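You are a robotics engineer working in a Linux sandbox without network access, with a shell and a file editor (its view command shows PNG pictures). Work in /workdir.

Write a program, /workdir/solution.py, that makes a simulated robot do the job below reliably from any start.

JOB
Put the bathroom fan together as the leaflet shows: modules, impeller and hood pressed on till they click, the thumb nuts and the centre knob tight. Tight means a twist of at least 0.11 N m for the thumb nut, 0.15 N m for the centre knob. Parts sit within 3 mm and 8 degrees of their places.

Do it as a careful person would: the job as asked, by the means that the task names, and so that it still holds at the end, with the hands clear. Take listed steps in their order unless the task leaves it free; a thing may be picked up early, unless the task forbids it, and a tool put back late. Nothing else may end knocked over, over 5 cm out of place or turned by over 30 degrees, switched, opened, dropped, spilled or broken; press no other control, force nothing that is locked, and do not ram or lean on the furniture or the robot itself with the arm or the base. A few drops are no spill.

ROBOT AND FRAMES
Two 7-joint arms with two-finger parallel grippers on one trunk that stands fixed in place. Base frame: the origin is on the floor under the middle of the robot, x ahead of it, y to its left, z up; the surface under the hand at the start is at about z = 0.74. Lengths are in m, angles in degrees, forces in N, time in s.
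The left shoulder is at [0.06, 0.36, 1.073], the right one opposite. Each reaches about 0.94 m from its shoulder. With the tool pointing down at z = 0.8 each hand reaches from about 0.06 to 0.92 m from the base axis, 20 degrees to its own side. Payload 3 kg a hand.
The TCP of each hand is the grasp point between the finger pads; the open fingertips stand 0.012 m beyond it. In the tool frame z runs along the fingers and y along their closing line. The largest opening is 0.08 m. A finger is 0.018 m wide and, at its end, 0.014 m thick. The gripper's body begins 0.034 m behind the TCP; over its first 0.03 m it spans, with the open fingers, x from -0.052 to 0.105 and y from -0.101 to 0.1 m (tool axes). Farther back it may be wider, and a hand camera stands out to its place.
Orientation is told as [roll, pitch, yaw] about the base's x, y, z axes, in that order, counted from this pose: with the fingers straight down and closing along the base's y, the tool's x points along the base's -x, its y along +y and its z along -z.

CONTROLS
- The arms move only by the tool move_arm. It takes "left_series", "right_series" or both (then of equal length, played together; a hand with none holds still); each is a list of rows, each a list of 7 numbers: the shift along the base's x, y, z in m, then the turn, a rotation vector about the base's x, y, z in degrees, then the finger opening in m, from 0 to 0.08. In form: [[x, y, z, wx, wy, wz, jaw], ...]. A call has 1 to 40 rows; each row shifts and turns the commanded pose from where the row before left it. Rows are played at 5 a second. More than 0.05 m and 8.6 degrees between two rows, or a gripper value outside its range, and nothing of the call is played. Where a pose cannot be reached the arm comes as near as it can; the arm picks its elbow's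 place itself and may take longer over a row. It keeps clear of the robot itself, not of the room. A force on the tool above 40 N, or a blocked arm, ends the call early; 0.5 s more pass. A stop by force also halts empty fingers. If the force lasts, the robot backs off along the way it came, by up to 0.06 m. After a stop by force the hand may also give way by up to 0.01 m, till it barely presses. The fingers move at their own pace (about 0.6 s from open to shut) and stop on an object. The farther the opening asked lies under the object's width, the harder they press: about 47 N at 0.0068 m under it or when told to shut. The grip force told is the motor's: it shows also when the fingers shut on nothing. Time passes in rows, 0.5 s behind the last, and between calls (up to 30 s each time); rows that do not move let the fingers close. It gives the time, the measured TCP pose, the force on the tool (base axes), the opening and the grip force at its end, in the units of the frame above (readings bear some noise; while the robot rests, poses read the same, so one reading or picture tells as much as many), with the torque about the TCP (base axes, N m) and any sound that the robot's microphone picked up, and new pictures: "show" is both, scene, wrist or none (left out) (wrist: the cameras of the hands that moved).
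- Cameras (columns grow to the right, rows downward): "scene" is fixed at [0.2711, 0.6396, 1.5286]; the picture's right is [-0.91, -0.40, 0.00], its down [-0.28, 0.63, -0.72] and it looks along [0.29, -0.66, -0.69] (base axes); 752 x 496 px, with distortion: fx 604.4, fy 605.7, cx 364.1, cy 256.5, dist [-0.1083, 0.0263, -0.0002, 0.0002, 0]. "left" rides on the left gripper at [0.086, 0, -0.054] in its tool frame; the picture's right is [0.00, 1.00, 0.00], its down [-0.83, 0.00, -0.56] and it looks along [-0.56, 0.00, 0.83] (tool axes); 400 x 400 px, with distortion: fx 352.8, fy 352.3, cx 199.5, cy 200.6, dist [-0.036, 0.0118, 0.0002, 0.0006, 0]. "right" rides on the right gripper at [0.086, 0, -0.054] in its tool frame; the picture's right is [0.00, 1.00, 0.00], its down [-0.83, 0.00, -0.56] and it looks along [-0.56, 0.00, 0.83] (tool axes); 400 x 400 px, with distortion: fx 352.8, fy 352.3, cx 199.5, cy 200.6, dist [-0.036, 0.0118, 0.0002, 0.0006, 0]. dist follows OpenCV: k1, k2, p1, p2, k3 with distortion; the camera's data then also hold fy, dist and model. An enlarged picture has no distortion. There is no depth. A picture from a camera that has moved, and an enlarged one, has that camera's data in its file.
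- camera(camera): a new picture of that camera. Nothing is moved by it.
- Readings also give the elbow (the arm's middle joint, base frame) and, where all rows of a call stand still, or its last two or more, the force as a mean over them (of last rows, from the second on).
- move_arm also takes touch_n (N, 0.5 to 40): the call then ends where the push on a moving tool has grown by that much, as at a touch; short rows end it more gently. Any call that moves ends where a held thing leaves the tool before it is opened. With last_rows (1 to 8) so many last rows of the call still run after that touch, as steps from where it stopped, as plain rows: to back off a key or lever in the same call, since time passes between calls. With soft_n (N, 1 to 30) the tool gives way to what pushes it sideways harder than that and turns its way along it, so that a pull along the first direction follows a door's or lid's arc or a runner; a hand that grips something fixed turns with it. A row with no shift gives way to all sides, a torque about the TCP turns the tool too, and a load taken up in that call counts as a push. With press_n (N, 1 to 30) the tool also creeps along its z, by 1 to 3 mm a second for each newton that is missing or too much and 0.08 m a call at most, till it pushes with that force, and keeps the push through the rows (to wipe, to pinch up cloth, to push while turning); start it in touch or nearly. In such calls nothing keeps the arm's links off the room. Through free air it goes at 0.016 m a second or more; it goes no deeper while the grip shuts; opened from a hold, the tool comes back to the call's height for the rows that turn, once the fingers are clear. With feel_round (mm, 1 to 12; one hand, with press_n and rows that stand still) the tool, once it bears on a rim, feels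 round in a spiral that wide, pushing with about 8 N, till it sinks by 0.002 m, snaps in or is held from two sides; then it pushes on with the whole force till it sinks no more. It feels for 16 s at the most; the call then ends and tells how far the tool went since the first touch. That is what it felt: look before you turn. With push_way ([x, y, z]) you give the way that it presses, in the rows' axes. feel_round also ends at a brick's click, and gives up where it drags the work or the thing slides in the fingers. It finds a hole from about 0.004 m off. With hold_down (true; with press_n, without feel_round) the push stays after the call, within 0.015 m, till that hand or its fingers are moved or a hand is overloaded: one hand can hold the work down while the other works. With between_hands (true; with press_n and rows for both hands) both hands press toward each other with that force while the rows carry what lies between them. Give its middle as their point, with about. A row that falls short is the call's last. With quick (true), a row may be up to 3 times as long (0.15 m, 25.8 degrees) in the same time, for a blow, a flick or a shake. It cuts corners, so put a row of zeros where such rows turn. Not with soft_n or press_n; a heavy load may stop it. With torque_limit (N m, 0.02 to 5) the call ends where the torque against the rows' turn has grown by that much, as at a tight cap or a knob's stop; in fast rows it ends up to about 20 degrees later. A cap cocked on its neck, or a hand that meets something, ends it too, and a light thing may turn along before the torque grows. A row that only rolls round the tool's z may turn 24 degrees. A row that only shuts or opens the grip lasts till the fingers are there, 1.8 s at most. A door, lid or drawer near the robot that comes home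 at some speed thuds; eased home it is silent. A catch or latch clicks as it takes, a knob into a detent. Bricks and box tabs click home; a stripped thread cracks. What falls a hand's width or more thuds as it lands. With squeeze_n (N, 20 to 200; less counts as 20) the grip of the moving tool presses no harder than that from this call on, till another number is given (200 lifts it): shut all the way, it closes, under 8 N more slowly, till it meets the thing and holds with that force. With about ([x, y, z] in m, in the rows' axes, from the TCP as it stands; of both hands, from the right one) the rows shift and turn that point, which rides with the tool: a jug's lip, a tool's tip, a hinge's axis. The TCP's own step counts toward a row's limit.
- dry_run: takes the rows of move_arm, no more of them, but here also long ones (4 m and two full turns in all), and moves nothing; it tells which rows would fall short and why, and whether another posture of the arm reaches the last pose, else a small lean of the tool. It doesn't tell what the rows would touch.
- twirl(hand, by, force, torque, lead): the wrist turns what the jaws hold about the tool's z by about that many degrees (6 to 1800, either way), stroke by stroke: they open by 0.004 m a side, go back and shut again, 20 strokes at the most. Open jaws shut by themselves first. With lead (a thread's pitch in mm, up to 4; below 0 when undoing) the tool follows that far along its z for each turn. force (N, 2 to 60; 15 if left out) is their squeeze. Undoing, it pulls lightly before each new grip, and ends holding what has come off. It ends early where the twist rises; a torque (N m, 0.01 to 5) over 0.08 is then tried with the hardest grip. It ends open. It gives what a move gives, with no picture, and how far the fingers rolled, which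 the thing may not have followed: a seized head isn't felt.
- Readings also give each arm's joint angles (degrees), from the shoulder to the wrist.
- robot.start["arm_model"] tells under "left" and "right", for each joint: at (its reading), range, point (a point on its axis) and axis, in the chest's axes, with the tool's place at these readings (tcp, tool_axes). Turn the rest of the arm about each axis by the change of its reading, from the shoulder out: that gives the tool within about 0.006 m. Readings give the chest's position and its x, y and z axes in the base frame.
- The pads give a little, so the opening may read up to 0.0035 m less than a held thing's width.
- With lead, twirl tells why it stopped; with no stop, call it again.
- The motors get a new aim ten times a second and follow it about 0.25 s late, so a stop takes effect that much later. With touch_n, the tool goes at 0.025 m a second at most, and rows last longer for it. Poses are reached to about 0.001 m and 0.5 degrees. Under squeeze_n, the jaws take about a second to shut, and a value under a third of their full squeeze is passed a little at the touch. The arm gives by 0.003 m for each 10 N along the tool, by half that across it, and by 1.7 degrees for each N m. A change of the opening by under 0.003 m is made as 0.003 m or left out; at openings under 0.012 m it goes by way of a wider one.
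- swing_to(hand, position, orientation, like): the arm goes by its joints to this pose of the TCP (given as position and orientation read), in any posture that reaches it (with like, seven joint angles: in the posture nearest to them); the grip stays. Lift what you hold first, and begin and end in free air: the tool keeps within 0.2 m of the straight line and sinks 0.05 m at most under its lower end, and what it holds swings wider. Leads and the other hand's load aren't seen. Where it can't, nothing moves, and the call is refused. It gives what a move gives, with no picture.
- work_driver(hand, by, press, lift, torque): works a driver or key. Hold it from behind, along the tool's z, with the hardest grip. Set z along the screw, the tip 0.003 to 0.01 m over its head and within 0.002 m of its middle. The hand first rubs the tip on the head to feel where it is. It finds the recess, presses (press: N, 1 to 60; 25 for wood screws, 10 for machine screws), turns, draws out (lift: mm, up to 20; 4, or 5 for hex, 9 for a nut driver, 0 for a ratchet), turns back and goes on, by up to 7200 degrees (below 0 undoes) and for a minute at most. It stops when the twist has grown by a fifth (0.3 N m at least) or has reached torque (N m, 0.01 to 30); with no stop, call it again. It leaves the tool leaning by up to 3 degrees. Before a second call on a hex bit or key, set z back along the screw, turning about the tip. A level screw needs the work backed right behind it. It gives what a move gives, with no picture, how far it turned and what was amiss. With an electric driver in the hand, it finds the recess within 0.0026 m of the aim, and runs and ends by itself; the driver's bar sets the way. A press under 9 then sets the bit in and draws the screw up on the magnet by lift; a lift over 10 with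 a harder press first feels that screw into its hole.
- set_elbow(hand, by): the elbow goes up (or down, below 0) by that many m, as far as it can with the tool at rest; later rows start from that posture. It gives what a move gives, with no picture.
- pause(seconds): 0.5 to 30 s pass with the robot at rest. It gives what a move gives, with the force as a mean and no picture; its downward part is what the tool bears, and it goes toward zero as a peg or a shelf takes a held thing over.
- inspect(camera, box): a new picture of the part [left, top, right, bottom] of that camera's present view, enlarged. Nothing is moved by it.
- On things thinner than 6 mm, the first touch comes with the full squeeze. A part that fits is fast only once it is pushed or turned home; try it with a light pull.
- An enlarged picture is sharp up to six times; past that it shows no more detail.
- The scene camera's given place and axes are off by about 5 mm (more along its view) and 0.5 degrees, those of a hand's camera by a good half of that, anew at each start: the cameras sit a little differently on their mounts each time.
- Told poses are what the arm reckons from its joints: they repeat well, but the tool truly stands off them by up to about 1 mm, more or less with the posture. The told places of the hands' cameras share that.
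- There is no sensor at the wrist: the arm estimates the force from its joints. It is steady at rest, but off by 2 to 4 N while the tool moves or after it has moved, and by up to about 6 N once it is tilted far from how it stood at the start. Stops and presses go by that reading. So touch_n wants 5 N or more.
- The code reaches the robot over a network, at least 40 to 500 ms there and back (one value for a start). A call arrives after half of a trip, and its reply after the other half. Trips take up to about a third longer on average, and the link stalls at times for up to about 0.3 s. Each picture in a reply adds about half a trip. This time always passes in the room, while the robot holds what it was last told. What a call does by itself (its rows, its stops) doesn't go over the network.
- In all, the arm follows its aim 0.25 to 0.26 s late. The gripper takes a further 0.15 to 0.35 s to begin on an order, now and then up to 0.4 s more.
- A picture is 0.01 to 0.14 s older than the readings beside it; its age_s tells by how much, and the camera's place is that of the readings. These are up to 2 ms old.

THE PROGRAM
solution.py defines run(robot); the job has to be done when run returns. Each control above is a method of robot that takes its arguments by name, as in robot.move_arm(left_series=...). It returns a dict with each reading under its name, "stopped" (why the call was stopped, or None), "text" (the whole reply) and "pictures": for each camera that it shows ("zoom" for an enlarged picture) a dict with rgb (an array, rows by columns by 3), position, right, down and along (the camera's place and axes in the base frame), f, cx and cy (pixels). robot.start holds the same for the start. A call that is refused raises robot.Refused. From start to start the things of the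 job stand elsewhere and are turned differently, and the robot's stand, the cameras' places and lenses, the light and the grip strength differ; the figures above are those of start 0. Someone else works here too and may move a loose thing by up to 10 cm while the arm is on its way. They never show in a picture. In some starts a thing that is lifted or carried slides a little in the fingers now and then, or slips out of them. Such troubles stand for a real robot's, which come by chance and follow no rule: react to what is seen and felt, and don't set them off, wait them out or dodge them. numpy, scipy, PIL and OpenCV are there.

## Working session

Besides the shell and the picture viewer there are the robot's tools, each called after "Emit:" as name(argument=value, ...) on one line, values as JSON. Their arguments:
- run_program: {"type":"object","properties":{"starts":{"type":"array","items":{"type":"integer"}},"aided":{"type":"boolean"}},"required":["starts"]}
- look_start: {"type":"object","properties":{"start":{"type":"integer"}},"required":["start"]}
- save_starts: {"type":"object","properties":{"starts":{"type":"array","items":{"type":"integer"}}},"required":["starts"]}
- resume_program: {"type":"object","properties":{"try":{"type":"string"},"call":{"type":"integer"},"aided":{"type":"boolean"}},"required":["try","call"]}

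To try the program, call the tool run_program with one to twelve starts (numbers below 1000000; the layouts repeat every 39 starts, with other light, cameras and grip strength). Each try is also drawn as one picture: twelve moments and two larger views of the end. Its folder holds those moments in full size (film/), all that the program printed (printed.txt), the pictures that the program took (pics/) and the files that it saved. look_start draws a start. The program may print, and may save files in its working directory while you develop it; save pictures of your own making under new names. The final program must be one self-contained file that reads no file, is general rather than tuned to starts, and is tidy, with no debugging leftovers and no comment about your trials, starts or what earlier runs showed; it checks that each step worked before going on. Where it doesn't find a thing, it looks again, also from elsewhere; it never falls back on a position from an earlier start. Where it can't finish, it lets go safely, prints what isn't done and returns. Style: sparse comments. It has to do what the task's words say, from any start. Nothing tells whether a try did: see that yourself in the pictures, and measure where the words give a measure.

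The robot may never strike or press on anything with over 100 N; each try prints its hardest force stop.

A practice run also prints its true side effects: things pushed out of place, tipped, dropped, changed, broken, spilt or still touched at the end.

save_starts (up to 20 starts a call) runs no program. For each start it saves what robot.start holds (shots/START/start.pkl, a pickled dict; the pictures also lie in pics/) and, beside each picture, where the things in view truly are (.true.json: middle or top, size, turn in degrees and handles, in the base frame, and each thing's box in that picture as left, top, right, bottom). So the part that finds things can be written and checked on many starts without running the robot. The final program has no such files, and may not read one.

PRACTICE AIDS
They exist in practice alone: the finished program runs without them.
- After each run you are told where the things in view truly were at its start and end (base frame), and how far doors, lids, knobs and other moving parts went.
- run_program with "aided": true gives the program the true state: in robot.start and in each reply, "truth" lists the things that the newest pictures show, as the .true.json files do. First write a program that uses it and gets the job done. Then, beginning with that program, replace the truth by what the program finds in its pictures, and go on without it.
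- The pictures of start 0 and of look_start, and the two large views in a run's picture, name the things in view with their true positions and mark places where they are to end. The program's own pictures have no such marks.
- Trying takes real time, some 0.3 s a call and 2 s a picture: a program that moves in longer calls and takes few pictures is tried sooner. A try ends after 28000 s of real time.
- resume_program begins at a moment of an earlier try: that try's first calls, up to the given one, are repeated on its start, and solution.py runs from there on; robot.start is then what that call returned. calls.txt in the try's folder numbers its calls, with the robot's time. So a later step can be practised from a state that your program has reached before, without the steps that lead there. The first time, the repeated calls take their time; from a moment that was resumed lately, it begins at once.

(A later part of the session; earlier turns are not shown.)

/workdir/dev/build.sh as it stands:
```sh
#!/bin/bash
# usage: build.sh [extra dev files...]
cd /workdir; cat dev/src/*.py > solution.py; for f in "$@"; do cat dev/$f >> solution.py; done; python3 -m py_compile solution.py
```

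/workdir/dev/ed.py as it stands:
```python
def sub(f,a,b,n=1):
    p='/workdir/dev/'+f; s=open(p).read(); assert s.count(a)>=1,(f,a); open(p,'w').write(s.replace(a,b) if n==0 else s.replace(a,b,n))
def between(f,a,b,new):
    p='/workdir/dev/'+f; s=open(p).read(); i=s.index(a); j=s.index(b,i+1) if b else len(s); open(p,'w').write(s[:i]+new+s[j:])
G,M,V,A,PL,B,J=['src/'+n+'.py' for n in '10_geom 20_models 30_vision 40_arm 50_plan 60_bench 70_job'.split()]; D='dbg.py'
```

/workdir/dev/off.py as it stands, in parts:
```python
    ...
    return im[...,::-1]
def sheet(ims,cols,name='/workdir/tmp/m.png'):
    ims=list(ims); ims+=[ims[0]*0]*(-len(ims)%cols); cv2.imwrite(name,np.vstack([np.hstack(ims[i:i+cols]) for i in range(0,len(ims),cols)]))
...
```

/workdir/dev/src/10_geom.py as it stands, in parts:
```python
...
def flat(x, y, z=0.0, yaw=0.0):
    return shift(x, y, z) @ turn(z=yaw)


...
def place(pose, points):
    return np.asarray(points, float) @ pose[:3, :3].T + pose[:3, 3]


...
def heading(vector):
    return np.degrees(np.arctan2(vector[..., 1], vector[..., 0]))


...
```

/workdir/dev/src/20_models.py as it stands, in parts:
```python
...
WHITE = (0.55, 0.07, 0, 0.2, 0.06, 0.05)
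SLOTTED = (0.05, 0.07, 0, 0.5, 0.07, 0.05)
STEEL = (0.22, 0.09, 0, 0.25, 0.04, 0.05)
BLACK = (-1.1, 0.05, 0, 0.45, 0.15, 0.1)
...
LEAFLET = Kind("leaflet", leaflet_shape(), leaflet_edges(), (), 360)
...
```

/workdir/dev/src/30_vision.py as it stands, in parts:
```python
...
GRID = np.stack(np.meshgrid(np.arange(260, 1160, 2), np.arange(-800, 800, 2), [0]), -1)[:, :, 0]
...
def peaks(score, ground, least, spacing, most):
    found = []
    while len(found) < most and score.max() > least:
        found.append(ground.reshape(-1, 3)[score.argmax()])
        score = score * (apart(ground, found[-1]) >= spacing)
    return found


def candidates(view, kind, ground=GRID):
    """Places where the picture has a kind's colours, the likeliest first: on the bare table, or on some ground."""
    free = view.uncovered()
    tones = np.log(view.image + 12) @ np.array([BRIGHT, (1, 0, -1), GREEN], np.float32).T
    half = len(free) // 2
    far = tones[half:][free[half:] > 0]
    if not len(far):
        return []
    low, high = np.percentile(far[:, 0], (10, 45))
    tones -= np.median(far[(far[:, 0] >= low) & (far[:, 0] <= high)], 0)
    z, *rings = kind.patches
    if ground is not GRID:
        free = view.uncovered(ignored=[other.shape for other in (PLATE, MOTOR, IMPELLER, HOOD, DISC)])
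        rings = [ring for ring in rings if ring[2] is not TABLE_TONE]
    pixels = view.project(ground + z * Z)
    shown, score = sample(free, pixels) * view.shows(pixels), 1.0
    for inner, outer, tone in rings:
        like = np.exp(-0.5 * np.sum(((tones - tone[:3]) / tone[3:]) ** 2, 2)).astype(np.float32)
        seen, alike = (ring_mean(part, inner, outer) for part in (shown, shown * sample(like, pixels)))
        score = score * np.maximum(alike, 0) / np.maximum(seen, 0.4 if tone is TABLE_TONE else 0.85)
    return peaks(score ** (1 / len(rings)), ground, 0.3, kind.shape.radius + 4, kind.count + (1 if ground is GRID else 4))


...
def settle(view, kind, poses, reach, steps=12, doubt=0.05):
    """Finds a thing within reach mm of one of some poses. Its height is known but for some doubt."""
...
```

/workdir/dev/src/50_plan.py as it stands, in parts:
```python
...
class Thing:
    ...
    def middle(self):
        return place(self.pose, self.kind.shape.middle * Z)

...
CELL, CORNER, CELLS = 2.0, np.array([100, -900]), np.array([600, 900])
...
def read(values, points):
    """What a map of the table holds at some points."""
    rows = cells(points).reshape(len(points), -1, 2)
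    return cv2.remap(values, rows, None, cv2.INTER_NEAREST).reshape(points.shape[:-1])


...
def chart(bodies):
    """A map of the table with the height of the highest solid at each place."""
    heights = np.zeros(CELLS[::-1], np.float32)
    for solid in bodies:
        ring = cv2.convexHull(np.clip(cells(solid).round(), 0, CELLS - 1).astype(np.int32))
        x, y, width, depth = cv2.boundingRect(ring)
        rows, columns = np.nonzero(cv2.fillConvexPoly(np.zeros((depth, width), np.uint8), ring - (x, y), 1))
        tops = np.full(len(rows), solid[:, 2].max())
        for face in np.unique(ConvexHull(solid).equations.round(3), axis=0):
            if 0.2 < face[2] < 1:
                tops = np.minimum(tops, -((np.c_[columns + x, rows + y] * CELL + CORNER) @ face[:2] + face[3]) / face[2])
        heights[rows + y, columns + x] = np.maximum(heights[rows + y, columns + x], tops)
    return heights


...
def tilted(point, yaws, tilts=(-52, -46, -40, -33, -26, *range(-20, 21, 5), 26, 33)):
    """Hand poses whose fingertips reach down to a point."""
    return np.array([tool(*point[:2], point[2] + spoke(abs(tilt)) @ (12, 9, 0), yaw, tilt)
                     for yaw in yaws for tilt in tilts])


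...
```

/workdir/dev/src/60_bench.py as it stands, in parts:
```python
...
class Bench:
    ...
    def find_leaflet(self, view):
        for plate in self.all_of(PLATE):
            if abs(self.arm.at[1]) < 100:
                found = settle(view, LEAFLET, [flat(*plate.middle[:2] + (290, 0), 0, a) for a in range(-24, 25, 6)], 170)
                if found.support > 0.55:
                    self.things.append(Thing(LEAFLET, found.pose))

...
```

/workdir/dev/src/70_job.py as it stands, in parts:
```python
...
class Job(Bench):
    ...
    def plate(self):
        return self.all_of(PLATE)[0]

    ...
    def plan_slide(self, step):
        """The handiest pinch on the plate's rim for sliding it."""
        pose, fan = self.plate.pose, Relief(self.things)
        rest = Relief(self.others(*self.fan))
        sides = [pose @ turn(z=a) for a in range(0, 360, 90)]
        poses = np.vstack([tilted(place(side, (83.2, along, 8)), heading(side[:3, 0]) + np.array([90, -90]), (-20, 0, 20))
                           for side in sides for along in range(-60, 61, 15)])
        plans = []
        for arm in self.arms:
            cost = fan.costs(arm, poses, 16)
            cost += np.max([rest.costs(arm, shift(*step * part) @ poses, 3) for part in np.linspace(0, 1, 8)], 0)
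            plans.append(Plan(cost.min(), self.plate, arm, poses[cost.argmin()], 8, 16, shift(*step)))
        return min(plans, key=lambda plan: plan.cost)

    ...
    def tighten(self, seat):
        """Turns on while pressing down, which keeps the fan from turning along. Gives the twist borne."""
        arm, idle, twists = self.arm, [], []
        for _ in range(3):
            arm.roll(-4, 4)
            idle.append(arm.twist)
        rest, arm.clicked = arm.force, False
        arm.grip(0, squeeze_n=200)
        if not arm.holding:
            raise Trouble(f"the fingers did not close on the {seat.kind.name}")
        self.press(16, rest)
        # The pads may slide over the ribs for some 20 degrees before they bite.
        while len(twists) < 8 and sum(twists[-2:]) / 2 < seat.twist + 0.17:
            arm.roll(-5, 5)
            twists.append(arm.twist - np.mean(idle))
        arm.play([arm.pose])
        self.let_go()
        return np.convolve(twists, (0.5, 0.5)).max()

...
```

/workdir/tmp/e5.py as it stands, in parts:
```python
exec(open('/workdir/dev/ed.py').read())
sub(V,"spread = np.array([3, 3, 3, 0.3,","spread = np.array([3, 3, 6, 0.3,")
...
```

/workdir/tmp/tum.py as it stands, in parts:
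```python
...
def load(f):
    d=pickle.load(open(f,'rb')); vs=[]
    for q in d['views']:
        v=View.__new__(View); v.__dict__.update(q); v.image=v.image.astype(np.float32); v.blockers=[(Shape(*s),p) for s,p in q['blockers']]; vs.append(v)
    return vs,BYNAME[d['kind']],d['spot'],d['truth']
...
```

```bash
cd /workdir/dev; python3 - <<'E'
exec(open('/workdir/dev/ed.py').read())
sub(M,"SLOTTED = (0.05, 0.07, 0, 0.5, 0.07, 0.05)\n","")
sub(V,"""    return peaks(score ** (1 / len(rings)), ground, 0.3, kind.shape.radius + 4, kind.count + (1 if ground is GRID else 4))
""","""    most = kind.count + (1 if ground is GRID else 4)
    return peaks(score ** (1 / len(rings)), ground, 0.3, kind.shape.radius + 4, most)
""")
sub(PL,"""        tops = np.full(len(rows), solid[:, 2].max())
""","""        spots, tops = np.c_[columns + x, rows + y] * CELL + CORNER, np.full(len(rows), solid[:, 2].max())
""")
sub(PL,"-((np.c_[columns + x, rows + y] * CELL + CORNER) @ face[:2] + face[3]) / face[2])","-(spots @ face[:2] + face[3]) / face[2])")
sub(B,"""                found = settle(view, LEAFLET, [flat(*plate.middle[:2] + (290, 0), 0, a) for a in range(-24, 25, 6)], 170)
""","""                behind = [flat(*plate.middle[:2] + (290, 0), 0, a) for a in range(-24, 25, 6)]
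                found = settle(view, LEAFLET, behind, 170)
""")
sub(J,"""        poses = np.vstack([tilted(place(side, (83.2, along, 8)), heading(side[:3, 0]) + np.array([90, -90]), (-20, 0, 20))
                           for side in sides for along in range(-60, 61, 15)])
""","""        poses = np.vstack([tilted(place(side, (83.2, along, 8)), heading(side[:3, 1]) + np.r_[0, 180], (-20, 0, 20))
                           for side in sides for along in range(-60, 61, 15)])
""")
sub(J,"# The pads may slide over the ribs for some 20 degrees before they bite.","# The pads may slide over the ribs before they bite.")
E
cd /workdir; dev/build.sh; awk 'length>120{print FILENAME": "FNR": "length}' dev/src/*.py; time python3 tmp/plan.py 2>&1 | tail -42
```

```text
0 6s SLIDE[-30  20]1 [humL33/125] [timL33/114]
1 4s nutL20/38 [humL33/117] [timL33/137]
2 11s [busR0/24] [nutR0/32] SLIDE[-70  40]0 [nutL40/124] [humL52/150] [timL33/147]
3 4s SLIDE[-20  20]0 [humL33/103] [timL33/105]
4 5s SLIDE[-40   0]0 [nutL33/83] [humL52/111] [timL33/107] knoR26/31
5 5s SLIDE[ 0 20]0 [humL52/129] [timL33/104]
6 4s [humL52/153] [timL33/106]
7 13s [busL0/14] [nutL0/47] SLIDE[-110   40]15 [humL15/57] [humL33/105] [timL0/88] [timR33/133] impL15/32
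8 5s [busL33/92] nutL15/28 [humL33/133] [timL33/109]
9 4s SLIDE[30 50]0 [humL33/118] [timL33/119]
10 9s [motL5/70] SLIDE[-40  50]2 [nutL40/102] [humL0/40] [humL33/105] [timL33/120]
11 6s SLIDE[-30  30]1 [motL46/211] [humL0/61] [humL33/123] [timL33/134] impL15/25 matR26/45
12 4s SLIDE[-30  40]0 [humL33/149] [timL33/105]
13 8s SLIDE[-60  10]0 [humL15/66] [humL33/103] [timL0/48] [timL33/103]
14 4s SLIDE[-40  30]1 [humL33/104] [timL33/113]
15 7s SLIDE[-20  50]0 [humR0/49] [humR33/111] [timL33/122]
16 7s SLIDE[-20  50]0 [humL0/67] [humL33/125] [timL33/139]
17 8s SLIDE[-50  30]2 [humL0/42] [humL33/101] [timL33/106]
18 4s [humL52/125] [timL33/101]
19 5s [busR0/8] SLIDE[-60  30]0 [humL52/112] [timL33/102]
20 8s SLIDE[-20  10]0 [humL0/38] [humL33/101] [timL0/41] [timL33/104]
21 4s [humL33/118] [timL33/101]
22 12s [busL0/12] [busL0/20] SLIDE[-60  60]0 [humL0/45] [humL33/105] [timL33/106]
23 7s SLIDE[-10  30]0 [humL0/64] [humL33/123] [timR33/137]
24 9s SLIDE[-30  30]1 motR15/34 [humL33/103] [timR0/43] [timL33/106]
25 4s SLIDE[-20  40]0 [humL33/103] [timL33/103]
26 5s SLIDE[-20  20]0 [humL52/141] [timL52/172]
27 5s [motL0/70] SLIDE[10 50]2 [humL52/110] [timL52/124]
28 8s [busR0/11] SLIDE[-90  50]1 [humL33/109] [timR33/122] FAIL filter mat IndexError('list index out of range')
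29 4s SLIDE[-20  10]0 [humL33/123] [timL33/161] impL20/34
30 4s SLIDE[-80  30]0 [humL33/187] [timL33/142]
31 5s SLIDE[ 0 50]1 [humL33/104] [timL33/128] [capL33/76] impL15/29
32 4s SLIDE[-40   0]0 [busR40/116] nutL15/30 [humL33/145] [timL33/108]
33 6s [humL33/119] [timL5/42] [timL33/102]
34 5s [timL33/132] [humR33/164] SLIDE[-90  80]1 [matR26/132]
35 4s SLIDE[-80  20]0 [humL15/102] [humL33/133] [timL52/110]
36 5s SLIDE[-60  30]0 nutR20/44 [humL10/107] [humL33/148] [timL33/120]
37 5s SLIDE[-10  40]0 [humL33/105] [timL33/104]
38 10s [busR0/9] SLIDE[-60  50]1 [humL0/59] [humL33/132] [timL33/109]
real	2m3.850s
user	3m42.797s
sys	0m9.328s
```

```bash
cd /workdir; python3 -c "
import pickle
T=pickle.load(open('truth.pkl','rb')); print([t['name'] for t in T[28]])"; cp -r dev/src dev/old/src_053; cp solution.py dev/old/solution_053.py
```

```text
['fan back plate', 'rubber bush', 'rubber bush', 'rubber bush', 'fan motor', 'capacitor', 'front disc', 'thumb nut', 'thumb nut', 'thumb nut', 'impeller', 'timer module', 'humidity module', 'fan hood', 'centre knob', 'fan leaflet']
```

Emit:
run_program(starts=[1014,1017,1020,1023,1026,1029,1032,1035,1038,1041,1044,1047])

```text
start 1014: the program ran to its end; ended at 1608 s after 618 calls; force stops 0; side effects: none; picture: runs/053_start1014/film.png
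truly, at the start (base frame, m): fan back plate middle [0.643, -0.136, 0.758], turned -74.0 degrees; rubber bush middle [0.507, 0.246, 0.745], turned -17.0 degrees; rubber bush middle [0.482, -0.21, 0.745], turned 127.0 degrees; rubber bush middle [0.508, 0.056, 0.745], turned -85.0 degrees; fan motor middle [0.659, 0.05, 0.769], turned -90.0 degrees; capacitor middle [0.457, -0.005, 0.757], turned -139.0 degrees; filter mat middle [0.864, -0.491, 0.748], turned 101.0 degrees; front disc middle [0.486, -0.35, 0.748], turned 80.0 degrees; thumb nut middle [0.501, 0.133, 0.746], turned -161.0 degrees; thumb nut middle [0.742, 0.102, 0.746], turned 144.0 degrees; thumb nut middle [0.525, 0.021, 0.746], turned 91.0 degrees; impeller middle [0.732, 0.26, 0.753], turned -150.0 degrees; timer module middle [0.743, 0.039, 0.751], turned -174.0 degrees; humidity module middle [0.469, -0.158, 0.751], turned -82.0 degrees; fan hood middle [0.675, -0.385, 0.801], turned -91.0 degrees; centre knob middle [0.491, -0.534, 0.749], turned 58.0 degrees
truly, at the end (base frame, m): fan back plate middle [0.601, -0.12, 0.758], turned -77.0 degrees; rubber bush middle [0.585, -0.172, 0.755], turned -49.0 degrees; rubber bush middle [0.563, -0.08, 0.755], turned -101.0 degrees; fan motor middle [0.614, -0.117, 0.777], turned -77.0 degrees; front disc middle [0.602, -0.12, 0.848], turned 93.0 degrees; thumb nut middle [0.564, -0.08, 0.769], turned 177.0 degrees; thumb nut middle [0.585, -0.173, 0.769], turned 114.0 degrees; thumb nut middle [0.655, -0.107, 0.769], turned 42.0 degrees; impeller middle [0.6, -0.12, 0.801], turned -166.0 degrees; timer module middle [0.644, -0.055, 0.763], turned 103.0 degrees; fan hood middle [0.601, -0.12, 0.805], turned -77.0 degrees; centre knob middle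 [0.601, -0.12, 0.865], turned 80.0 degrees
the fan is together

start 1017: the program ran to its end; ended at 1642 s after 592 calls; force stops 0; side effects: none; picture: runs/053_start1017/film.png
truly, at the start (base frame, m): fan back plate middle [0.663, 0.043, 0.758], turned -89.0 degrees; rubber bush middle [0.79, 0.141, 0.745], turned 128.0 degrees; rubber bush middle [0.508, 0.376, 0.745], turned 49.0 degrees; rubber bush middle [0.528, 0.103, 0.745], turned -153.0 degrees; fan motor middle [0.716, 0.242, 0.769], turned -28.0 degrees; capacitor middle [0.612, 0.449, 0.757], turned 12.0 degrees; filter mat middle [0.841, -0.36, 0.748], turned 76.0 degrees; front disc middle [0.573, -0.173, 0.748], turned -83.0 degrees; thumb nut middle [0.601, 0.338, 0.746], turned 50.0 degrees; thumb nut middle [0.567, 0.276, 0.746], turned -6.0 degrees; thumb nut middle [0.488, 0.245, 0.746], turned 59.0 degrees; impeller middle [0.787, 0.449, 0.753], turned 145.0 degrees; timer module middle [0.513, 0.182, 0.751], turned 151.0 degrees; humidity module middle [0.496, 0.47, 0.751], turned -147.0 degrees; fan hood middle [0.775, -0.172, 0.801], turned -95.0 degrees; centre knob middle [0.549, -0.31, 0.749], turned -119.0 degrees
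truly, at the end (base frame, m): fan back plate middle [0.624, 0.074, 0.758], turned -92.0 degrees; rubber bush middle [0.596, 0.027, 0.755], turned 76.0 degrees; rubber bush middle [0.598, 0.123, 0.755], turned 143.0 degrees; fan motor middle [0.638, 0.074, 0.777], turned -92.0 degrees; capacitor middle [0.563, 0.076, 0.761], turned 11.0 degrees; filter mat middle [0.624, 0.074, 0.83], turned 28.0 degrees; front disc middle [0.624, 0.074, 0.848], turned -70.0 degrees; thumb nut middle [0.679, 0.073, 0.769], turned 37.0 degrees; thumb nut middle [0.598, 0.123, 0.769], turned -28.0 degrees; impeller middle [0.625, 0.075, 0.801], turned 113.0 degrees; timer module middle [0.683, 0.126, 0.763], turned 88.0 degrees; fan hood middle [0.624, 0.074, 0.805], turned -92.0 degrees; centre knob middle [0.624, 0.074, 0.865], turned -102.0 degrees
the fingers did not close on the thumb nut
the fan is together

start 1020: the program ran to its end; ended at 1609 s after 582 calls; force stops 0; side effects: none; picture: runs/053_start1020/film.png
truly, at the start (base frame, m): fan back plate middle [0.643, 0.025, 0.758], turned -93.0 degrees; rubber bush middle [0.552, 0.172, 0.745], turned 171.0 degrees; rubber bush middle [0.803, 0.214, 0.745], turned -130.0 degrees; rubber bush middle [0.713, 0.2, 0.745], turned -113.0 degrees; fan motor middle [0.538, 0.278, 0.769], turned 96.0 degrees; capacitor middle [0.651, 0.21, 0.757], turned 86.0 degrees; filter mat middle [0.545, -0.361, 0.748], turned 94.0 degrees; front disc middle [0.537, -0.173, 0.748], turned -179.0 degrees; thumb nut middle [0.768, 0.342, 0.746], turned -21.0 degrees; thumb nut middle [0.793, 0.057, 0.746], turned 162.0 degrees; thumb nut middle [0.81, 0.399, 0.746], turned -9.0 degrees; impeller middle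 [0.57, 0.498, 0.753], turned 153.0 degrees; timer module middle [0.705, 0.277, 0.751], turned -166.0 degrees; humidity module middle [0.761, 0.466, 0.751], turned -84.0 degrees; fan hood middle [0.741, -0.221, 0.801], turned -87.0 degrees; centre knob middle [0.496, -0.048, 0.749], turned 129.0 degrees
truly, at the end (base frame, m): fan back plate middle [0.615, 0.039, 0.758], turned -98.0 degrees; rubber bush middle [0.595, 0.09, 0.755], turned 162.0 degrees; rubber bush middle [0.58, -0.004, 0.755], turned 165.0 degrees; rubber bush middle [0.669, 0.031, 0.755], turned -111.0 degrees; fan motor middle [0.609, 0.052, 0.777], turned 22.0 degrees; capacitor middle [0.555, 0.048, 0.761], turned 86.0 degrees; front disc middle [0.615, 0.039, 0.848], turned -172.0 degrees; thumb nut middle [0.669, 0.031, 0.769], turned -51.0 degrees; thumb nut middle [0.595, 0.09, 0.769], turned -46.0 degrees; impeller middle [0.615, 0.039, 0.801], turned 115.0 degrees; timer module middle [0.679, 0.083, 0.763], turned -99.0 degrees; fan hood middle [0.615, 0.039, 0.805], turned -98.0 degrees; centre knob middle [0.615, 0.039, 0.865], turned 40.0 degrees
the fan is together

start 1023: the program ran to its end; ended at 1807 s after 615 calls; force stops 0; side effects: none; picture: runs/053_start1023/film.png
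truly, at the start (base frame, m): fan back plate middle [0.625, 0.059, 0.758], turned -82.0 degrees; rubber bush middle [0.493, 0.15, 0.745], turned -160.0 degrees; rubber bush middle [0.468, 0.107, 0.745], turned -151.0 degrees; rubber bush middle [0.559, 0.229, 0.745], turned 13.0 degrees; fan motor middle [0.679, 0.279, 0.769], turned -72.0 degrees; capacitor middle [0.569, 0.275, 0.757], turned -8.0 degrees; filter mat middle [0.834, -0.39, 0.748], turned -87.0 degrees; front disc middle [0.522, -0.134, 0.748], turned -1.0 degrees; thumb nut middle [0.823, 0.249, 0.746], turned 92.0 degrees; thumb nut middle [0.817, 0.114, 0.746], turned -128.0 degrees; thumb nut middle [0.785, 0.513, 0.746], turned -113.0 degrees; impeller middle [0.664, 0.422, 0.753], turned -75.0 degrees; timer module middle [0.537, 0.414, 0.751], turned 159.0 degrees; humidity module middle [0.829, 0.401, 0.751], turned -160.0 degrees; fan hood middle [0.722, -0.165, 0.801], turned -99.0 degrees; centre knob middle [0.625, -0.401, 0.749], turned -171.0 degrees
truly, at the end (base frame, m): fan back plate middle [0.645, 0.119, 0.758], turned -87.0 degrees; rubber bush middle [0.616, 0.166, 0.755], turned -157.0 degrees; rubber bush middle [0.701, 0.122, 0.755], turned -102.0 degrees; rubber bush middle [0.62, 0.07, 0.755], turned 30.0 degrees; fan motor middle [0.66, 0.121, 0.777], turned -88.0 degrees; capacitor middle [0.584, 0.117, 0.761], turned -5.0 degrees; front disc middle [0.646, 0.118, 0.848], turned 2.0 degrees; thumb nut middle [0.615, 0.165, 0.769], turned 61.0 degrees; thumb nut middle [0.62, 0.07, 0.769], turned 152.0 degrees; thumb nut middle [0.7, 0.122, 0.769], turned -140.0 degrees; impeller middle [0.646, 0.12, 0.801], turned -102.0 degrees; timer module middle [0.7, 0.175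, 0.764], turned -88.0 degrees; humidity module middle [0.705, 0.069, 0.763], turned 93.0 degrees; fan hood middle [0.645, 0.119, 0.805], turned -87.0 degrees; centre knob middle [0.645, 0.119, 0.865], turned -146.0 degrees
the fan is together

start 1026: the program ran to its end; ended at 2209 s after 819 calls; force stops 0; side effects: none; picture: runs/053_start1026/film.png
truly, at the start (base frame, m): fan back plate middle [0.615, -0.054, 0.758], turned -93.0 degrees; rubber bush middle [0.473, 0.128, 0.745], turned 173.0 degrees; rubber bush middle [0.666, 0.091, 0.745], turned -142.0 degrees; rubber bush middle [0.427, -0.089, 0.745], turned 8.0 degrees; fan motor middle [0.752, 0.131, 0.769], turned 99.0 degrees; capacitor middle [0.463, 0.089, 0.757], turned 121.0 degrees; filter mat middle [0.817, -0.463, 0.748], turned 63.0 degrees; front disc middle [0.472, -0.262, 0.748], turned 94.0 degrees; thumb nut middle [0.475, 0.027, 0.746], turned -65.0 degrees; thumb nut middle [0.6, 0.123, 0.746], turned 127.0 degrees; impeller middle [0.726, 0.323, 0.753], turned 6.0 degrees; humidity module middle [0.482, 0.288, 0.751], turned -90.0 degrees; fan hood middle [0.684, -0.265, 0.801], turned 87.0 degrees; centre knob middle [0.476, -0.422, 0.749], turned 16.0 degrees; fan leaflet middle [0.948, -0.127, 0.873], turned -86.0 degrees
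truly, at the end (base frame, m): fan back plate middle [0.593, 0.001, 0.758], turned -97.0 degrees; rubber bush middle [0.572, 0.051, 0.755], turned 10.0 degrees; fan motor middle [0.585, -0.01, 0.777], turned 143.0 degrees; front disc middle [0.593, 0.002, 0.848], turned 103.0 degrees; thumb nut middle [0.56, -0.043, 0.769], turned 101.0 degrees; impeller middle [0.594, 0.001, 0.801], turned -20.0 degrees; fan hood middle [0.593, 0.001, 0.805], turned 83.0 degrees; centre knob middle [0.593, 0.001, 0.865], turned 47.0 degrees
the right hand was stopped: stopped in row 10 (right hand): the held thing left the tool; the commanded pose is now the measured one
the fingers did not close on the rubber bush
the fingers did not close on the rubber bush
the right hand was stopped: stopped in row 3 (right hand): the force on the tool changed by as much as was asked; the commanded pose now lies on the row's line, as far along as the tool got
the right hand was stopped: stopped in row 3 (right hand): the force on the tool changed by as much as was asked; the commanded pose now lies on the row's line, as far along as the tool got
the right hand was stopped: stopped in row 3 (right hand): the force on the tool changed by as much as was asked; the commanded pose now lies on the row's line, as far along as the tool got
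the centre knob does not go on
the fan is together

start 1029: the program ran to its end; ended at 1617 s after 625 calls; force stops 0; side effects: none; picture: runs/053_start1029/film.png
truly, at the start (base frame, m): fan back plate middle [0.527, -0.112, 0.758], turned 93.0 degrees; rubber bush middle [0.649, 0.365, 0.745], turned 50.0 degrees; rubber bush middle [0.473, 0.166, 0.745], turned -132.0 degrees; rubber bush middle [0.429, 0.109, 0.745], turned 176.0 degrees; fan motor middle [0.576, 0.166, 0.769], turned -38.0 degrees; capacitor middle [0.689, 0.248, 0.757], turned 34.0 degrees; filter mat middle [0.746, -0.582, 0.748], turned 78.0 degrees; front disc middle [0.46, -0.416, 0.748], turned -93.0 degrees; thumb nut middle [0.599, 0.056, 0.746], turned -22.0 degrees; thumb nut middle [0.814, 0.177, 0.746], turned 161.0 degrees; thumb nut middle [0.698, 0.034, 0.746], turned 170.0 degrees; impeller middle [0.466, 0.321, 0.753], turned -93.0 degrees; timer module middle [0.772, 0.25, 0.751], turned -150.0 degrees; humidity module middle [0.702, -0.066, 0.751], turned 179.0 degrees; fan hood middle [0.672, -0.325, 0.801], turned -95.0 degrees; centre knob middle [0.644, -0.454, 0.749], turned 100.0 degrees
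truly, at the end (base frame, m): fan back plate middle [0.508, -0.073, 0.758], turned 91.0 degrees; rubber bush middle [0.454, -0.074, 0.755], turned 50.0 degrees; rubber bush middle [0.536, -0.025, 0.755], turned -169.0 degrees; fan motor middle [0.515, -0.06, 0.777], turned -29.0 degrees; capacitor middle [0.569, -0.072, 0.761], turned 35.0 degrees; front disc middle [0.508, -0.073, 0.848], turned -63.0 degrees; thumb nut middle [0.536, -0.12, 0.769], turned -45.0 degrees; thumb nut middle [0.535, -0.025, 0.769], turned 99.0 degrees; thumb nut middle [0.453, -0.074, 0.769], turned 179.0 degrees; impeller middle [0.508, -0.073, 0.801], turned -123.0 degrees; timer module middle [0.452, -0.127, 0.763], turned -89.0 degrees; humidity module middle [0.45, -0.021, 0.763], turned -88.0 degrees; fan hood middle [0.508, -0.073, 0.805], turned -89.0 degrees; centre knob middle [0.508, -0.073, 0.865], turned 120.0 degrees
the fan is together

start 1032: the program ran to its end; ended at 1803 s after 686 calls; force stops 0; side effects: none; picture: runs/053_start1032/film.png
truly, at the start (base frame, m): fan back plate middle [0.673, 0.032, 0.758], turned -103.0 degrees; rubber bush middle [0.494, 0.337, 0.745], turned -97.0 degrees; rubber bush middle [0.463, 0.282, 0.745], turned 127.0 degrees; rubber bush middle [0.519, 0.406, 0.745], turned -46.0 degrees; fan motor middle [0.709, 0.25, 0.769], turned -90.0 degrees; capacitor middle [0.604, 0.474, 0.757], turned -150.0 degrees; filter mat middle [0.639, -0.487, 0.748], turned 12.0 degrees; front disc middle [0.614, -0.184, 0.748], turned -100.0 degrees; thumb nut middle [0.822, 0.267, 0.746], turned 64.0 degrees; thumb nut middle [0.828, 0.186, 0.746], turned -91.0 degrees; thumb nut middle [0.821, 0.051, 0.746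], turned 99.0 degrees; impeller middle [0.773, 0.375, 0.753], turned 5.0 degrees; timer module middle [0.558, 0.273, 0.751], turned -149.0 degrees; humidity module middle [0.657, 0.394, 0.751], turned -21.0 degrees; fan hood middle [0.823, -0.205, 0.801], turned 164.0 degrees; centre knob middle [0.507, -0.32, 0.749], turned 175.0 degrees
truly, at the end (base frame, m): fan back plate middle [0.675, 0.038, 0.758], turned -102.0 degrees; rubber bush middle [0.729, 0.026, 0.755], turned -95.0 degrees; rubber bush middle [0.657, 0.09, 0.755], turned 137.0 degrees; rubber bush middle [0.639, -0.003, 0.755], turned -74.0 degrees; fan motor middle [0.689, 0.036, 0.777], turned -102.0 degrees; capacitor middle [0.615, 0.05, 0.761], turned -161.0 degrees; filter mat middle [0.675, 0.037, 0.83], turned 46.0 degrees; front disc middle [0.675, 0.037, 0.848], turned -94.0 degrees; thumb nut middle [0.729, 0.027, 0.769], turned 19.0 degrees; thumb nut middle [0.658, 0.09, 0.769], turned -146.0 degrees; impeller middle [0.675, 0.038, 0.801], turned -7.0 degrees; timer module middle [0.741, 0.078, 0.763], turned -101.0 degrees; humidity module middle [0.72, -0.026, 0.763], turned -101.0 degrees; fan hood middle [0.675, 0.038, 0.805], turned 169.0 degrees; centre knob middle [0.675, 0.038, 0.865], turned -170.0 degrees
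the right hand was stopped: stopped in row 7 (right hand): the held thing left the tool; the commanded pose is now the measured one
the right hand was stopped: stopped in row 5 (right hand): the held thing left the tool; the commanded pose is now the measured one
the fan is together

start 1035: the program ran to its end; ended at 1609 s after 631 calls; force stops 1, the hardest at 40 N; side effects: none; picture: runs/053_start1035/film.png
truly, at the start (base frame, m): fan back plate middle [0.62, 0.082, 0.758], turned -77.0 degrees; rubber bush middle [0.757, 0.174, 0.745], turned 149.0 degrees; rubber bush middle [0.464, 0.418, 0.745], turned -113.0 degrees; rubber bush middle [0.695, 0.317, 0.745], turned 92.0 degrees; fan motor middle [0.509, 0.291, 0.769], turned -110.0 degrees; capacitor middle [0.459, 0.166, 0.757], turned 76.0 degrees; filter mat middle [0.701, -0.461, 0.748], turned -177.0 degrees; front disc middle [0.496, -0.18, 0.748], turned -91.0 degrees; thumb nut middle [0.647, 0.254, 0.746], turned 94.0 degrees; thumb nut middle [0.458, 0.102, 0.746], turned 151.0 degrees; thumb nut middle [0.754, 0.253, 0.746], turned 176.0 degrees; impeller middle [0.69, 0.5, 0.753], turned 15.0 degrees; timer module middle [0.552, 0.41, 0.751], turned -111.0 degrees; humidity module middle [0.811, 0.318, 0.751], turned 174.0 degrees; fan hood middle [0.694, -0.169, 0.801], turned -74.0 degrees; centre knob middle [0.468, -0.321, 0.749], turned 8.0 degrees
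truly, at the end (base frame, m): fan back plate middle [0.589, 0.09, 0.758], turned -82.0 degrees; rubber bush middle [0.555, 0.134, 0.755], turned 137.0 degrees; rubber bush middle [0.568, 0.04, 0.755], turned 66.0 degrees; fan motor middle [0.604, 0.092, 0.777], turned -82.0 degrees; filter mat middle [0.589, 0.089, 0.83], turned -139.0 degrees; front disc middle [0.589, 0.09, 0.848], turned -78.0 degrees; thumb nut middle [0.569, 0.039, 0.769], turned 60.0 degrees; thumb nut middle [0.644, 0.097, 0.769], turned 171.0 degrees; timer module middle [0.639, 0.15, 0.763], turned -83.0 degrees; humidity module middle [0.653, 0.045, 0.763], turned 98.0 degrees; fan hood middle [0.589, 0.09, 0.805], turned -82.0 degrees; centre knob middle [0.589, 0.09, 0.865], turned 21.0 degrees
the fan is together

start 1038: the program ran to its end; ended at 1874 s after 650 calls; force stops 0; side effects: none; picture: runs/053_start1038/film.png
truly, at the start (base frame, m): fan back plate middle [0.616, -0.156, 0.758], turned -165.0 degrees; rubber bush middle [0.727, 0.197, 0.745], turned -97.0 degrees; rubber bush middle [0.599, 0.051, 0.745], turned -25.0 degrees; rubber bush middle [0.634, 0.048, 0.745], turned 4.0 degrees; fan motor middle [0.826, -0.029, 0.769], turned -168.0 degrees; capacitor middle [0.831, 0.249, 0.757], turned -78.0 degrees; filter mat middle [0.752, -0.621, 0.748], turned 136.0 degrees; front disc middle [0.599, -0.386, 0.748], turned -93.0 degrees; thumb nut middle [0.754, 0.077, 0.746], turned -113.0 degrees; thumb nut middle [0.779, -0.208, 0.746], turned 102.0 degrees; thumb nut middle [0.558, 0.271, 0.746], turned 23.0 degrees; impeller middle [0.866, 0.331, 0.753], turned -10.0 degrees; timer module middle [0.689, 0.028, 0.751], turned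 109.0 degrees; humidity module middle [0.546, 0.059, 0.751], turned 141.0 degrees; fan hood middle [0.78, -0.368, 0.801], turned -90.0 degrees; centre knob middle [0.576, -0.507, 0.749], turned 79.0 degrees
truly, at the end (base frame, m): fan back plate middle [0.583, -0.136, 0.758], turned -169.0 degrees; rubber bush middle [0.532, -0.117, 0.755], turned -176.0 degrees; rubber bush middle [0.625, -0.101, 0.755], turned -15.0 degrees; rubber bush middle [0.594, -0.191, 0.755], turned 42.0 degrees; fan motor middle [0.587, -0.149, 0.777], turned -169.0 degrees; capacitor middle [0.572, -0.076, 0.761], turned -112.0 degrees; front disc middle [0.583, -0.136, 0.848], turned -68.0 degrees; thumb nut middle [0.531, -0.118, 0.769], turned -136.0 degrees; thumb nut middle [0.594, -0.19, 0.769], turned -107.0 degrees; impeller middle [0.584, -0.136, 0.801], turned -89.0 degrees; timer module middle [0.646, -0.182, 0.763], turned 11.0 degrees; humidity module middle [0.542, -0.202, 0.763], turned 12.0 degrees; fan hood middle [0.583, -0.136, 0.805], turned -79.0 degrees; centre knob middle [0.583, -0.136, 0.865], turned 96.0 degrees
the fan is together

start 1041: the program ran to its end; ended at 1762 s after 579 calls; force stops 0; side effects: none; picture: runs/053_start1041/film.png
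truly, at the start (base frame, m): fan back plate middle [0.684, -0.025, 0.758], turned 82.0 degrees; rubber bush middle [0.589, 0.115, 0.745], turned 147.0 degrees; rubber bush middle [0.569, 0.294, 0.745], turned -56.0 degrees; rubber bush middle [0.537, 0.23, 0.745], turned -9.0 degrees; fan motor middle [0.671, 0.163, 0.769], turned -88.0 degrees; capacitor middle [0.755, 0.321, 0.757], turned 75.0 degrees; filter mat middle [0.613, -0.495, 0.748], turned -72.0 degrees; front disc middle [0.501, -0.291, 0.748], turned -91.0 degrees; thumb nut middle [0.478, 0.023, 0.746], turned -63.0 degrees; thumb nut middle [0.524, -0.038, 0.746], turned 144.0 degrees; thumb nut middle [0.647, 0.43, 0.746], turned -138.0 degrees; impeller middle [0.652, 0.31, 0.753], turned 1.0 degrees; timer module middle [0.778, 0.23, 0.751], turned -44.0 degrees; humidity module middle [0.502, 0.166, 0.751], turned 54.0 degrees; fan hood middle [0.685, -0.248, 0.801], turned -90.0 degrees
truly, at the end (base frame, m): fan back plate middle [0.678, 0.03, 0.758], turned 76.0 degrees; rubber bush middle [0.716, 0.069, 0.755], turned 103.0 degrees; rubber bush middle [0.694, -0.023, 0.755], turned -92.0 degrees; rubber bush middle [0.625, 0.043, 0.755], turned -8.0 degrees; fan motor middle [0.688, 0.04, 0.777], turned -43.0 degrees; capacitor middle [0.737, 0.016, 0.761], turned 76.0 degrees; front disc middle [0.679, 0.03, 0.848], turned -75.0 degrees; thumb nut middle [0.625, 0.043, 0.769], turned -49.0 degrees; thumb nut middle [0.694, -0.023, 0.769], turned 91.0 degrees; impeller middle [0.679, 0.03, 0.801], turned -13.0 degrees; timer module middle [0.61, -0.008, 0.763], turned 77.0 degrees; humidity module middle [0.635, 0.095, 0.763], turned 77.0 degrees; fan hood middle [0.678, 0.03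, 0.805], turned -104.0 degrees; centre knob middle [0.678, 0.03, 0.865], turned 72.0 degrees
the fan is together

start 1044: the program ran to its end; ended at 1882 s after 638 calls; force stops 0; side effects: none; picture: runs/053_start1044/film.png
truly, at the start (base frame, m): fan back plate middle [0.744, -0.053, 0.758], turned -175.0 degrees; rubber bush middle [0.705, 0.256, 0.745], turned -79.0 degrees; rubber bush middle [0.588, 0.285, 0.745], turned 20.0 degrees; rubber bush middle [0.649, 0.206, 0.745], turned 35.0 degrees; fan motor middle [0.773, 0.154, 0.769], turned 81.0 degrees; capacitor middle [0.865, 0.188, 0.757], turned 177.0 degrees; filter mat middle [0.786, -0.475, 0.748], turned -11.0 degrees; front disc middle [0.596, -0.294, 0.748], turned -95.0 degrees; thumb nut middle [0.593, 0.091, 0.746], turned 165.0 degrees; thumb nut middle [0.67, 0.1, 0.746], turned -23.0 degrees; thumb nut middle [0.756, 0.364, 0.746], turned 57.0 degrees; impeller middle [0.878, 0.315, 0.753], turned 173.0 degrees; timer module middle [0.601, 0.144, 0.751], turned 117.0 degrees; humidity module middle [0.626, 0.423, 0.751], turned -139.0 degrees; fan hood middle [0.79, -0.284, 0.801], turned -83.0 degrees; centre knob middle [0.589, -0.535, 0.749], turned -74.0 degrees
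truly, at the end (base frame, m): fan back plate middle [0.656, -0.012, 0.758], turned -177.0 degrees; rubber bush middle [0.607, 0.012, 0.755], turned -57.0 degrees; rubber bush middle [0.702, 0.017, 0.755], turned 42.0 degrees; rubber bush middle [0.659, -0.067, 0.755], turned 26.0 degrees; fan motor middle [0.644, -0.006, 0.777], turned 63.0 degrees; capacitor middle [0.652, 0.049, 0.761], turned 135.0 degrees; front disc middle [0.656, -0.012, 0.848], turned -76.0 degrees; thumb nut middle [0.659, -0.067, 0.769], turned 160.0 degrees; thumb nut middle [0.702, 0.018, 0.769], turned -50.0 degrees; thumb nut middle [0.607, 0.013, 0.769], turned 30.0 degrees; impeller middle [0.656, -0.012, 0.801], turned 117.0 degrees; timer module middle [0.712, -0.066, 0.763], turned -176.0 degrees; humidity module middle [0.606, -0.072, 0.763], turned 3.0 degrees; fan hood middle [0.656, -0.012, 0.805], turned -86.0 degrees; centre knob middle [0.656, -0.012, 0.865], turned -49.0 degrees
the left hand was stopped: stopped in row 15 (left hand): the held thing left the tool; the commanded pose is now the measured one
the right hand was stopped: stopped in row 7 (right hand): the held thing left the tool; the commanded pose is now the measured one
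the fan is together

start 1047: the program ran to its end; ended at 1790 s after 700 calls; force stops 0; side effects: none; picture: runs/053_start1047/film.png
truly, at the start (base frame, m): fan back plate middle [0.579, 0.009, 0.758], turned -88.0 degrees; rubber bush middle [0.51, 0.156, 0.745], turned 60.0 degrees; rubber bush middle [0.57, 0.451, 0.745], turned 15.0 degrees; rubber bush middle [0.59, 0.162, 0.745], turned 117.0 degrees; fan motor middle [0.486, 0.254, 0.769], turned 89.0 degrees; capacitor middle [0.518, 0.403, 0.757], turned 165.0 degrees; filter mat middle [0.699, -0.399, 0.748], turned -77.0 degrees; front disc middle [0.498, -0.211, 0.748], turned -120.0 degrees; thumb nut middle [0.405, 0.047, 0.746], turned -60.0 degrees; thumb nut middle [0.401, 0.422, 0.746], turned 57.0 degrees; thumb nut middle [0.705, 0.466, 0.746], turned 38.0 degrees; impeller middle [0.636, 0.33, 0.753], turned -86.0 degrees; timer module middle [0.457, 0.381, 0.751], turned -103.0 degrees; humidity module middle [0.635, 0.509, 0.751], turned -130.0 degrees; fan hood middle [0.497, -0.456, 0.801], turned 103.0 degrees; centre knob middle [0.38, 0.1, 0.749], turned 7.0 degrees
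truly, at the end (base frame, m): fan back plate middle [0.558, 0.005, 0.758], turned -92.0 degrees; rubber bush middle [0.613, 0.003, 0.755], turned 13.0 degrees; rubber bush middle [0.533, 0.054, 0.755], turned 110.0 degrees; filter mat middle [0.557, 0.004, 0.83], turned -49.0 degrees; front disc middle [0.557, 0.005, 0.848], turned -108.0 degrees; thumb nut middle [0.613, 0.002, 0.769], turned 8.0 degrees; impeller middle [0.558, 0.004, 0.801], turned -119.0 degrees; humidity module middle [0.612, -0.05, 0.763], turned -92.0 degrees; fan hood middle [0.558, 0.005, 0.805], turned 88.0 degrees; centre knob middle [0.558, 0.005, 0.865], turned -18.0 degrees
the motor has slipped
the fan is together
```

```bash
cd /workdir; cmp solution.py dev/old/solution_053.py && echo same; ls runs/053_start1026 runs/053_start1026/film; head -5 runs/053_start1026/calls.txt | cut -c1-400; cat tmp/tries.py | head -30
```

```text
same
runs/053_start1026:
calls.txt
film
film.png
pics
printed.txt
solution.py

runs/053_start1026/film:
00_0s.png
01_66s.png
02_102s.png
03_174s.png
04_253s.png
05_400s.png
06_552s.png
07_1027s.png
08_1238s.png
09_1527s.png
10_1785s.png
11_2209s.png
1 4.6 s move_arm
2 8.9 s move_arm
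3 9.4 s inspect
4 10.3 s inspect
5 11.7 s inspect
import glob,re,sys,collections
runs=sys.argv[1:]
T=collections.defaultdict(list)
for r in runs:
  for f in sorted(glob.glob(f'/workdir/runs/{r}_start*/log.txt')):
    s=f.split('start')[1].split('/')[0]; kind=None; n=0; on=False
    for l in open(f):
        if 'take_hold True' in l: gap=float(re.search(r'gap (\S+)',l)[1])
        m=re.search(r'========\s*(.*)',l)
        if m: kind=m[1].strip()
        m=re.search(r' insert ([lr])\[.*t(\d+)',l)
        if m: n=0; on=True; tag=m[1]+m[2]
        if on and ' feel ' in l: n+=1
        if on and (' press ' in l or '!! insert' in l):
            on=False
            if n: T[kind].append((s,n if ' press ' in l else -n,gap,tag))
for k,v in T.items():
    print(k,len(v),'first',sum(x[1]==1 for x in v),' '.join(f"{s}:{n}({g},{t})" if k=='rubber bush' else f"{s}:{n}" for s,n,g,t in v if n!=1 or k=='rubber bush'))
```

View /workdir/runs/053_start1026/film.png

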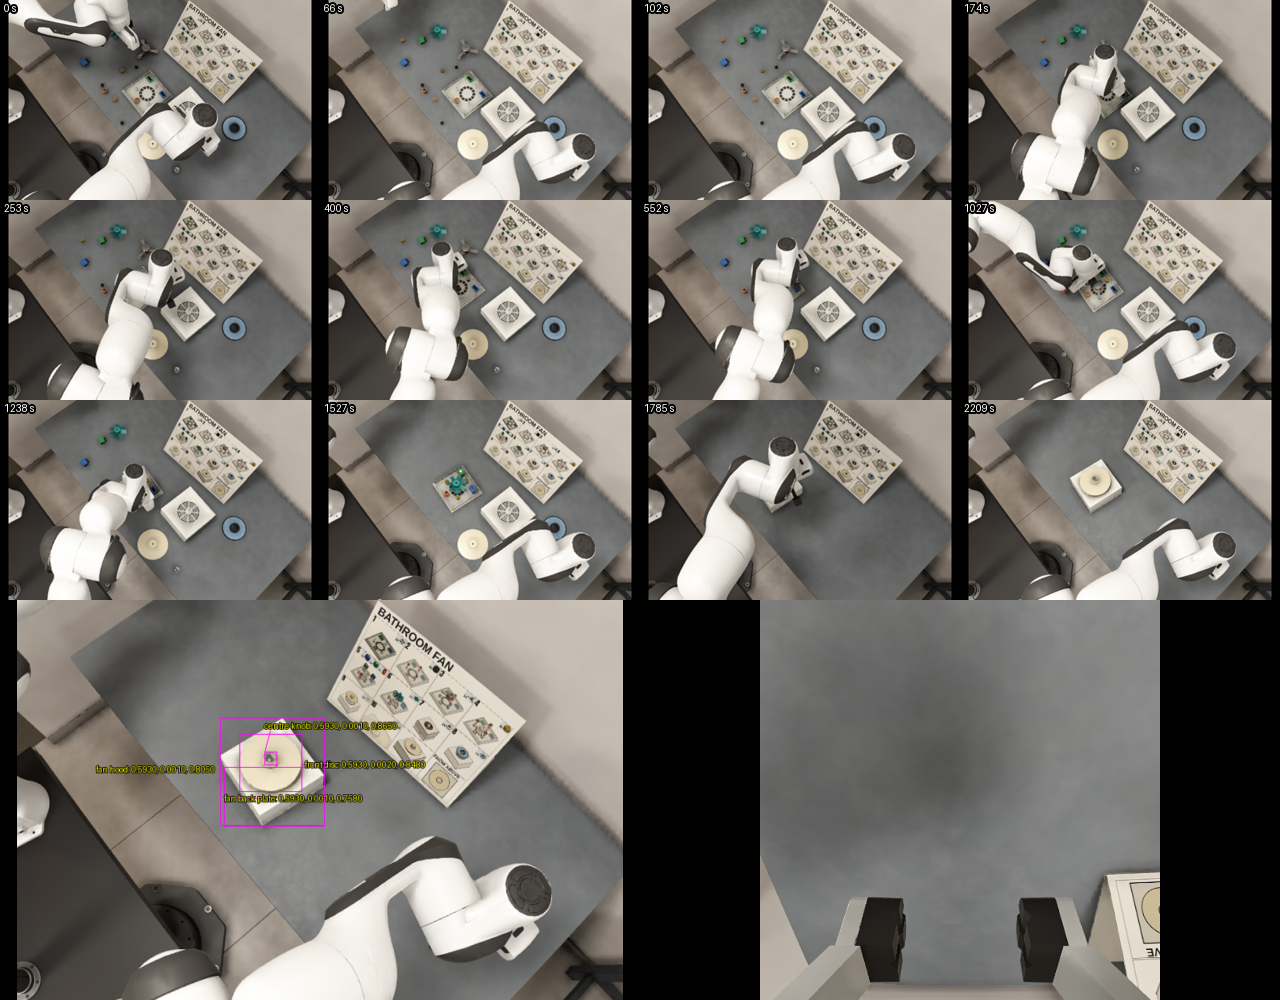

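```bash
cd /workdir; python3 - <<'E'
import cv2,glob,numpy as np
ims=[]
for d in sorted(glob.glob('runs/053_start*')):
    f=sorted(glob.glob(d+'/film/*.png'))[-1]; im=cv2.imread(f); 
    im=cv2.resize(im,None,fx=0.66,fy=0.66,interpolation=cv2.INTER_AREA); cv2.putText(im,d[-4:],(5,20),0,.7,(0,255,255),2); ims.append(im)
print(im.shape)
cv2.imwrite('tmp/m.png',np.vstack([np.hstack(ims[i:i+3]) for i in range(0,12,3)]))
a=cv2.imread(sorted(glob.glob('runs/053_start1026/film/*.png'))[-1]); b=cv2.imread('runs/053_start1026/film/09_1527s.png'); print(a.shape)
cv2.imwrite('tmp/m2.png',np.hstack([cv2.resize(x[120:320,230:430],None,fx=3.5,fy=3.5,interpolation=cv2.INTER_CUBIC) for x in (b,a)]))
E
```

```text
(264, 422, 3)
(400, 640, 3)
```

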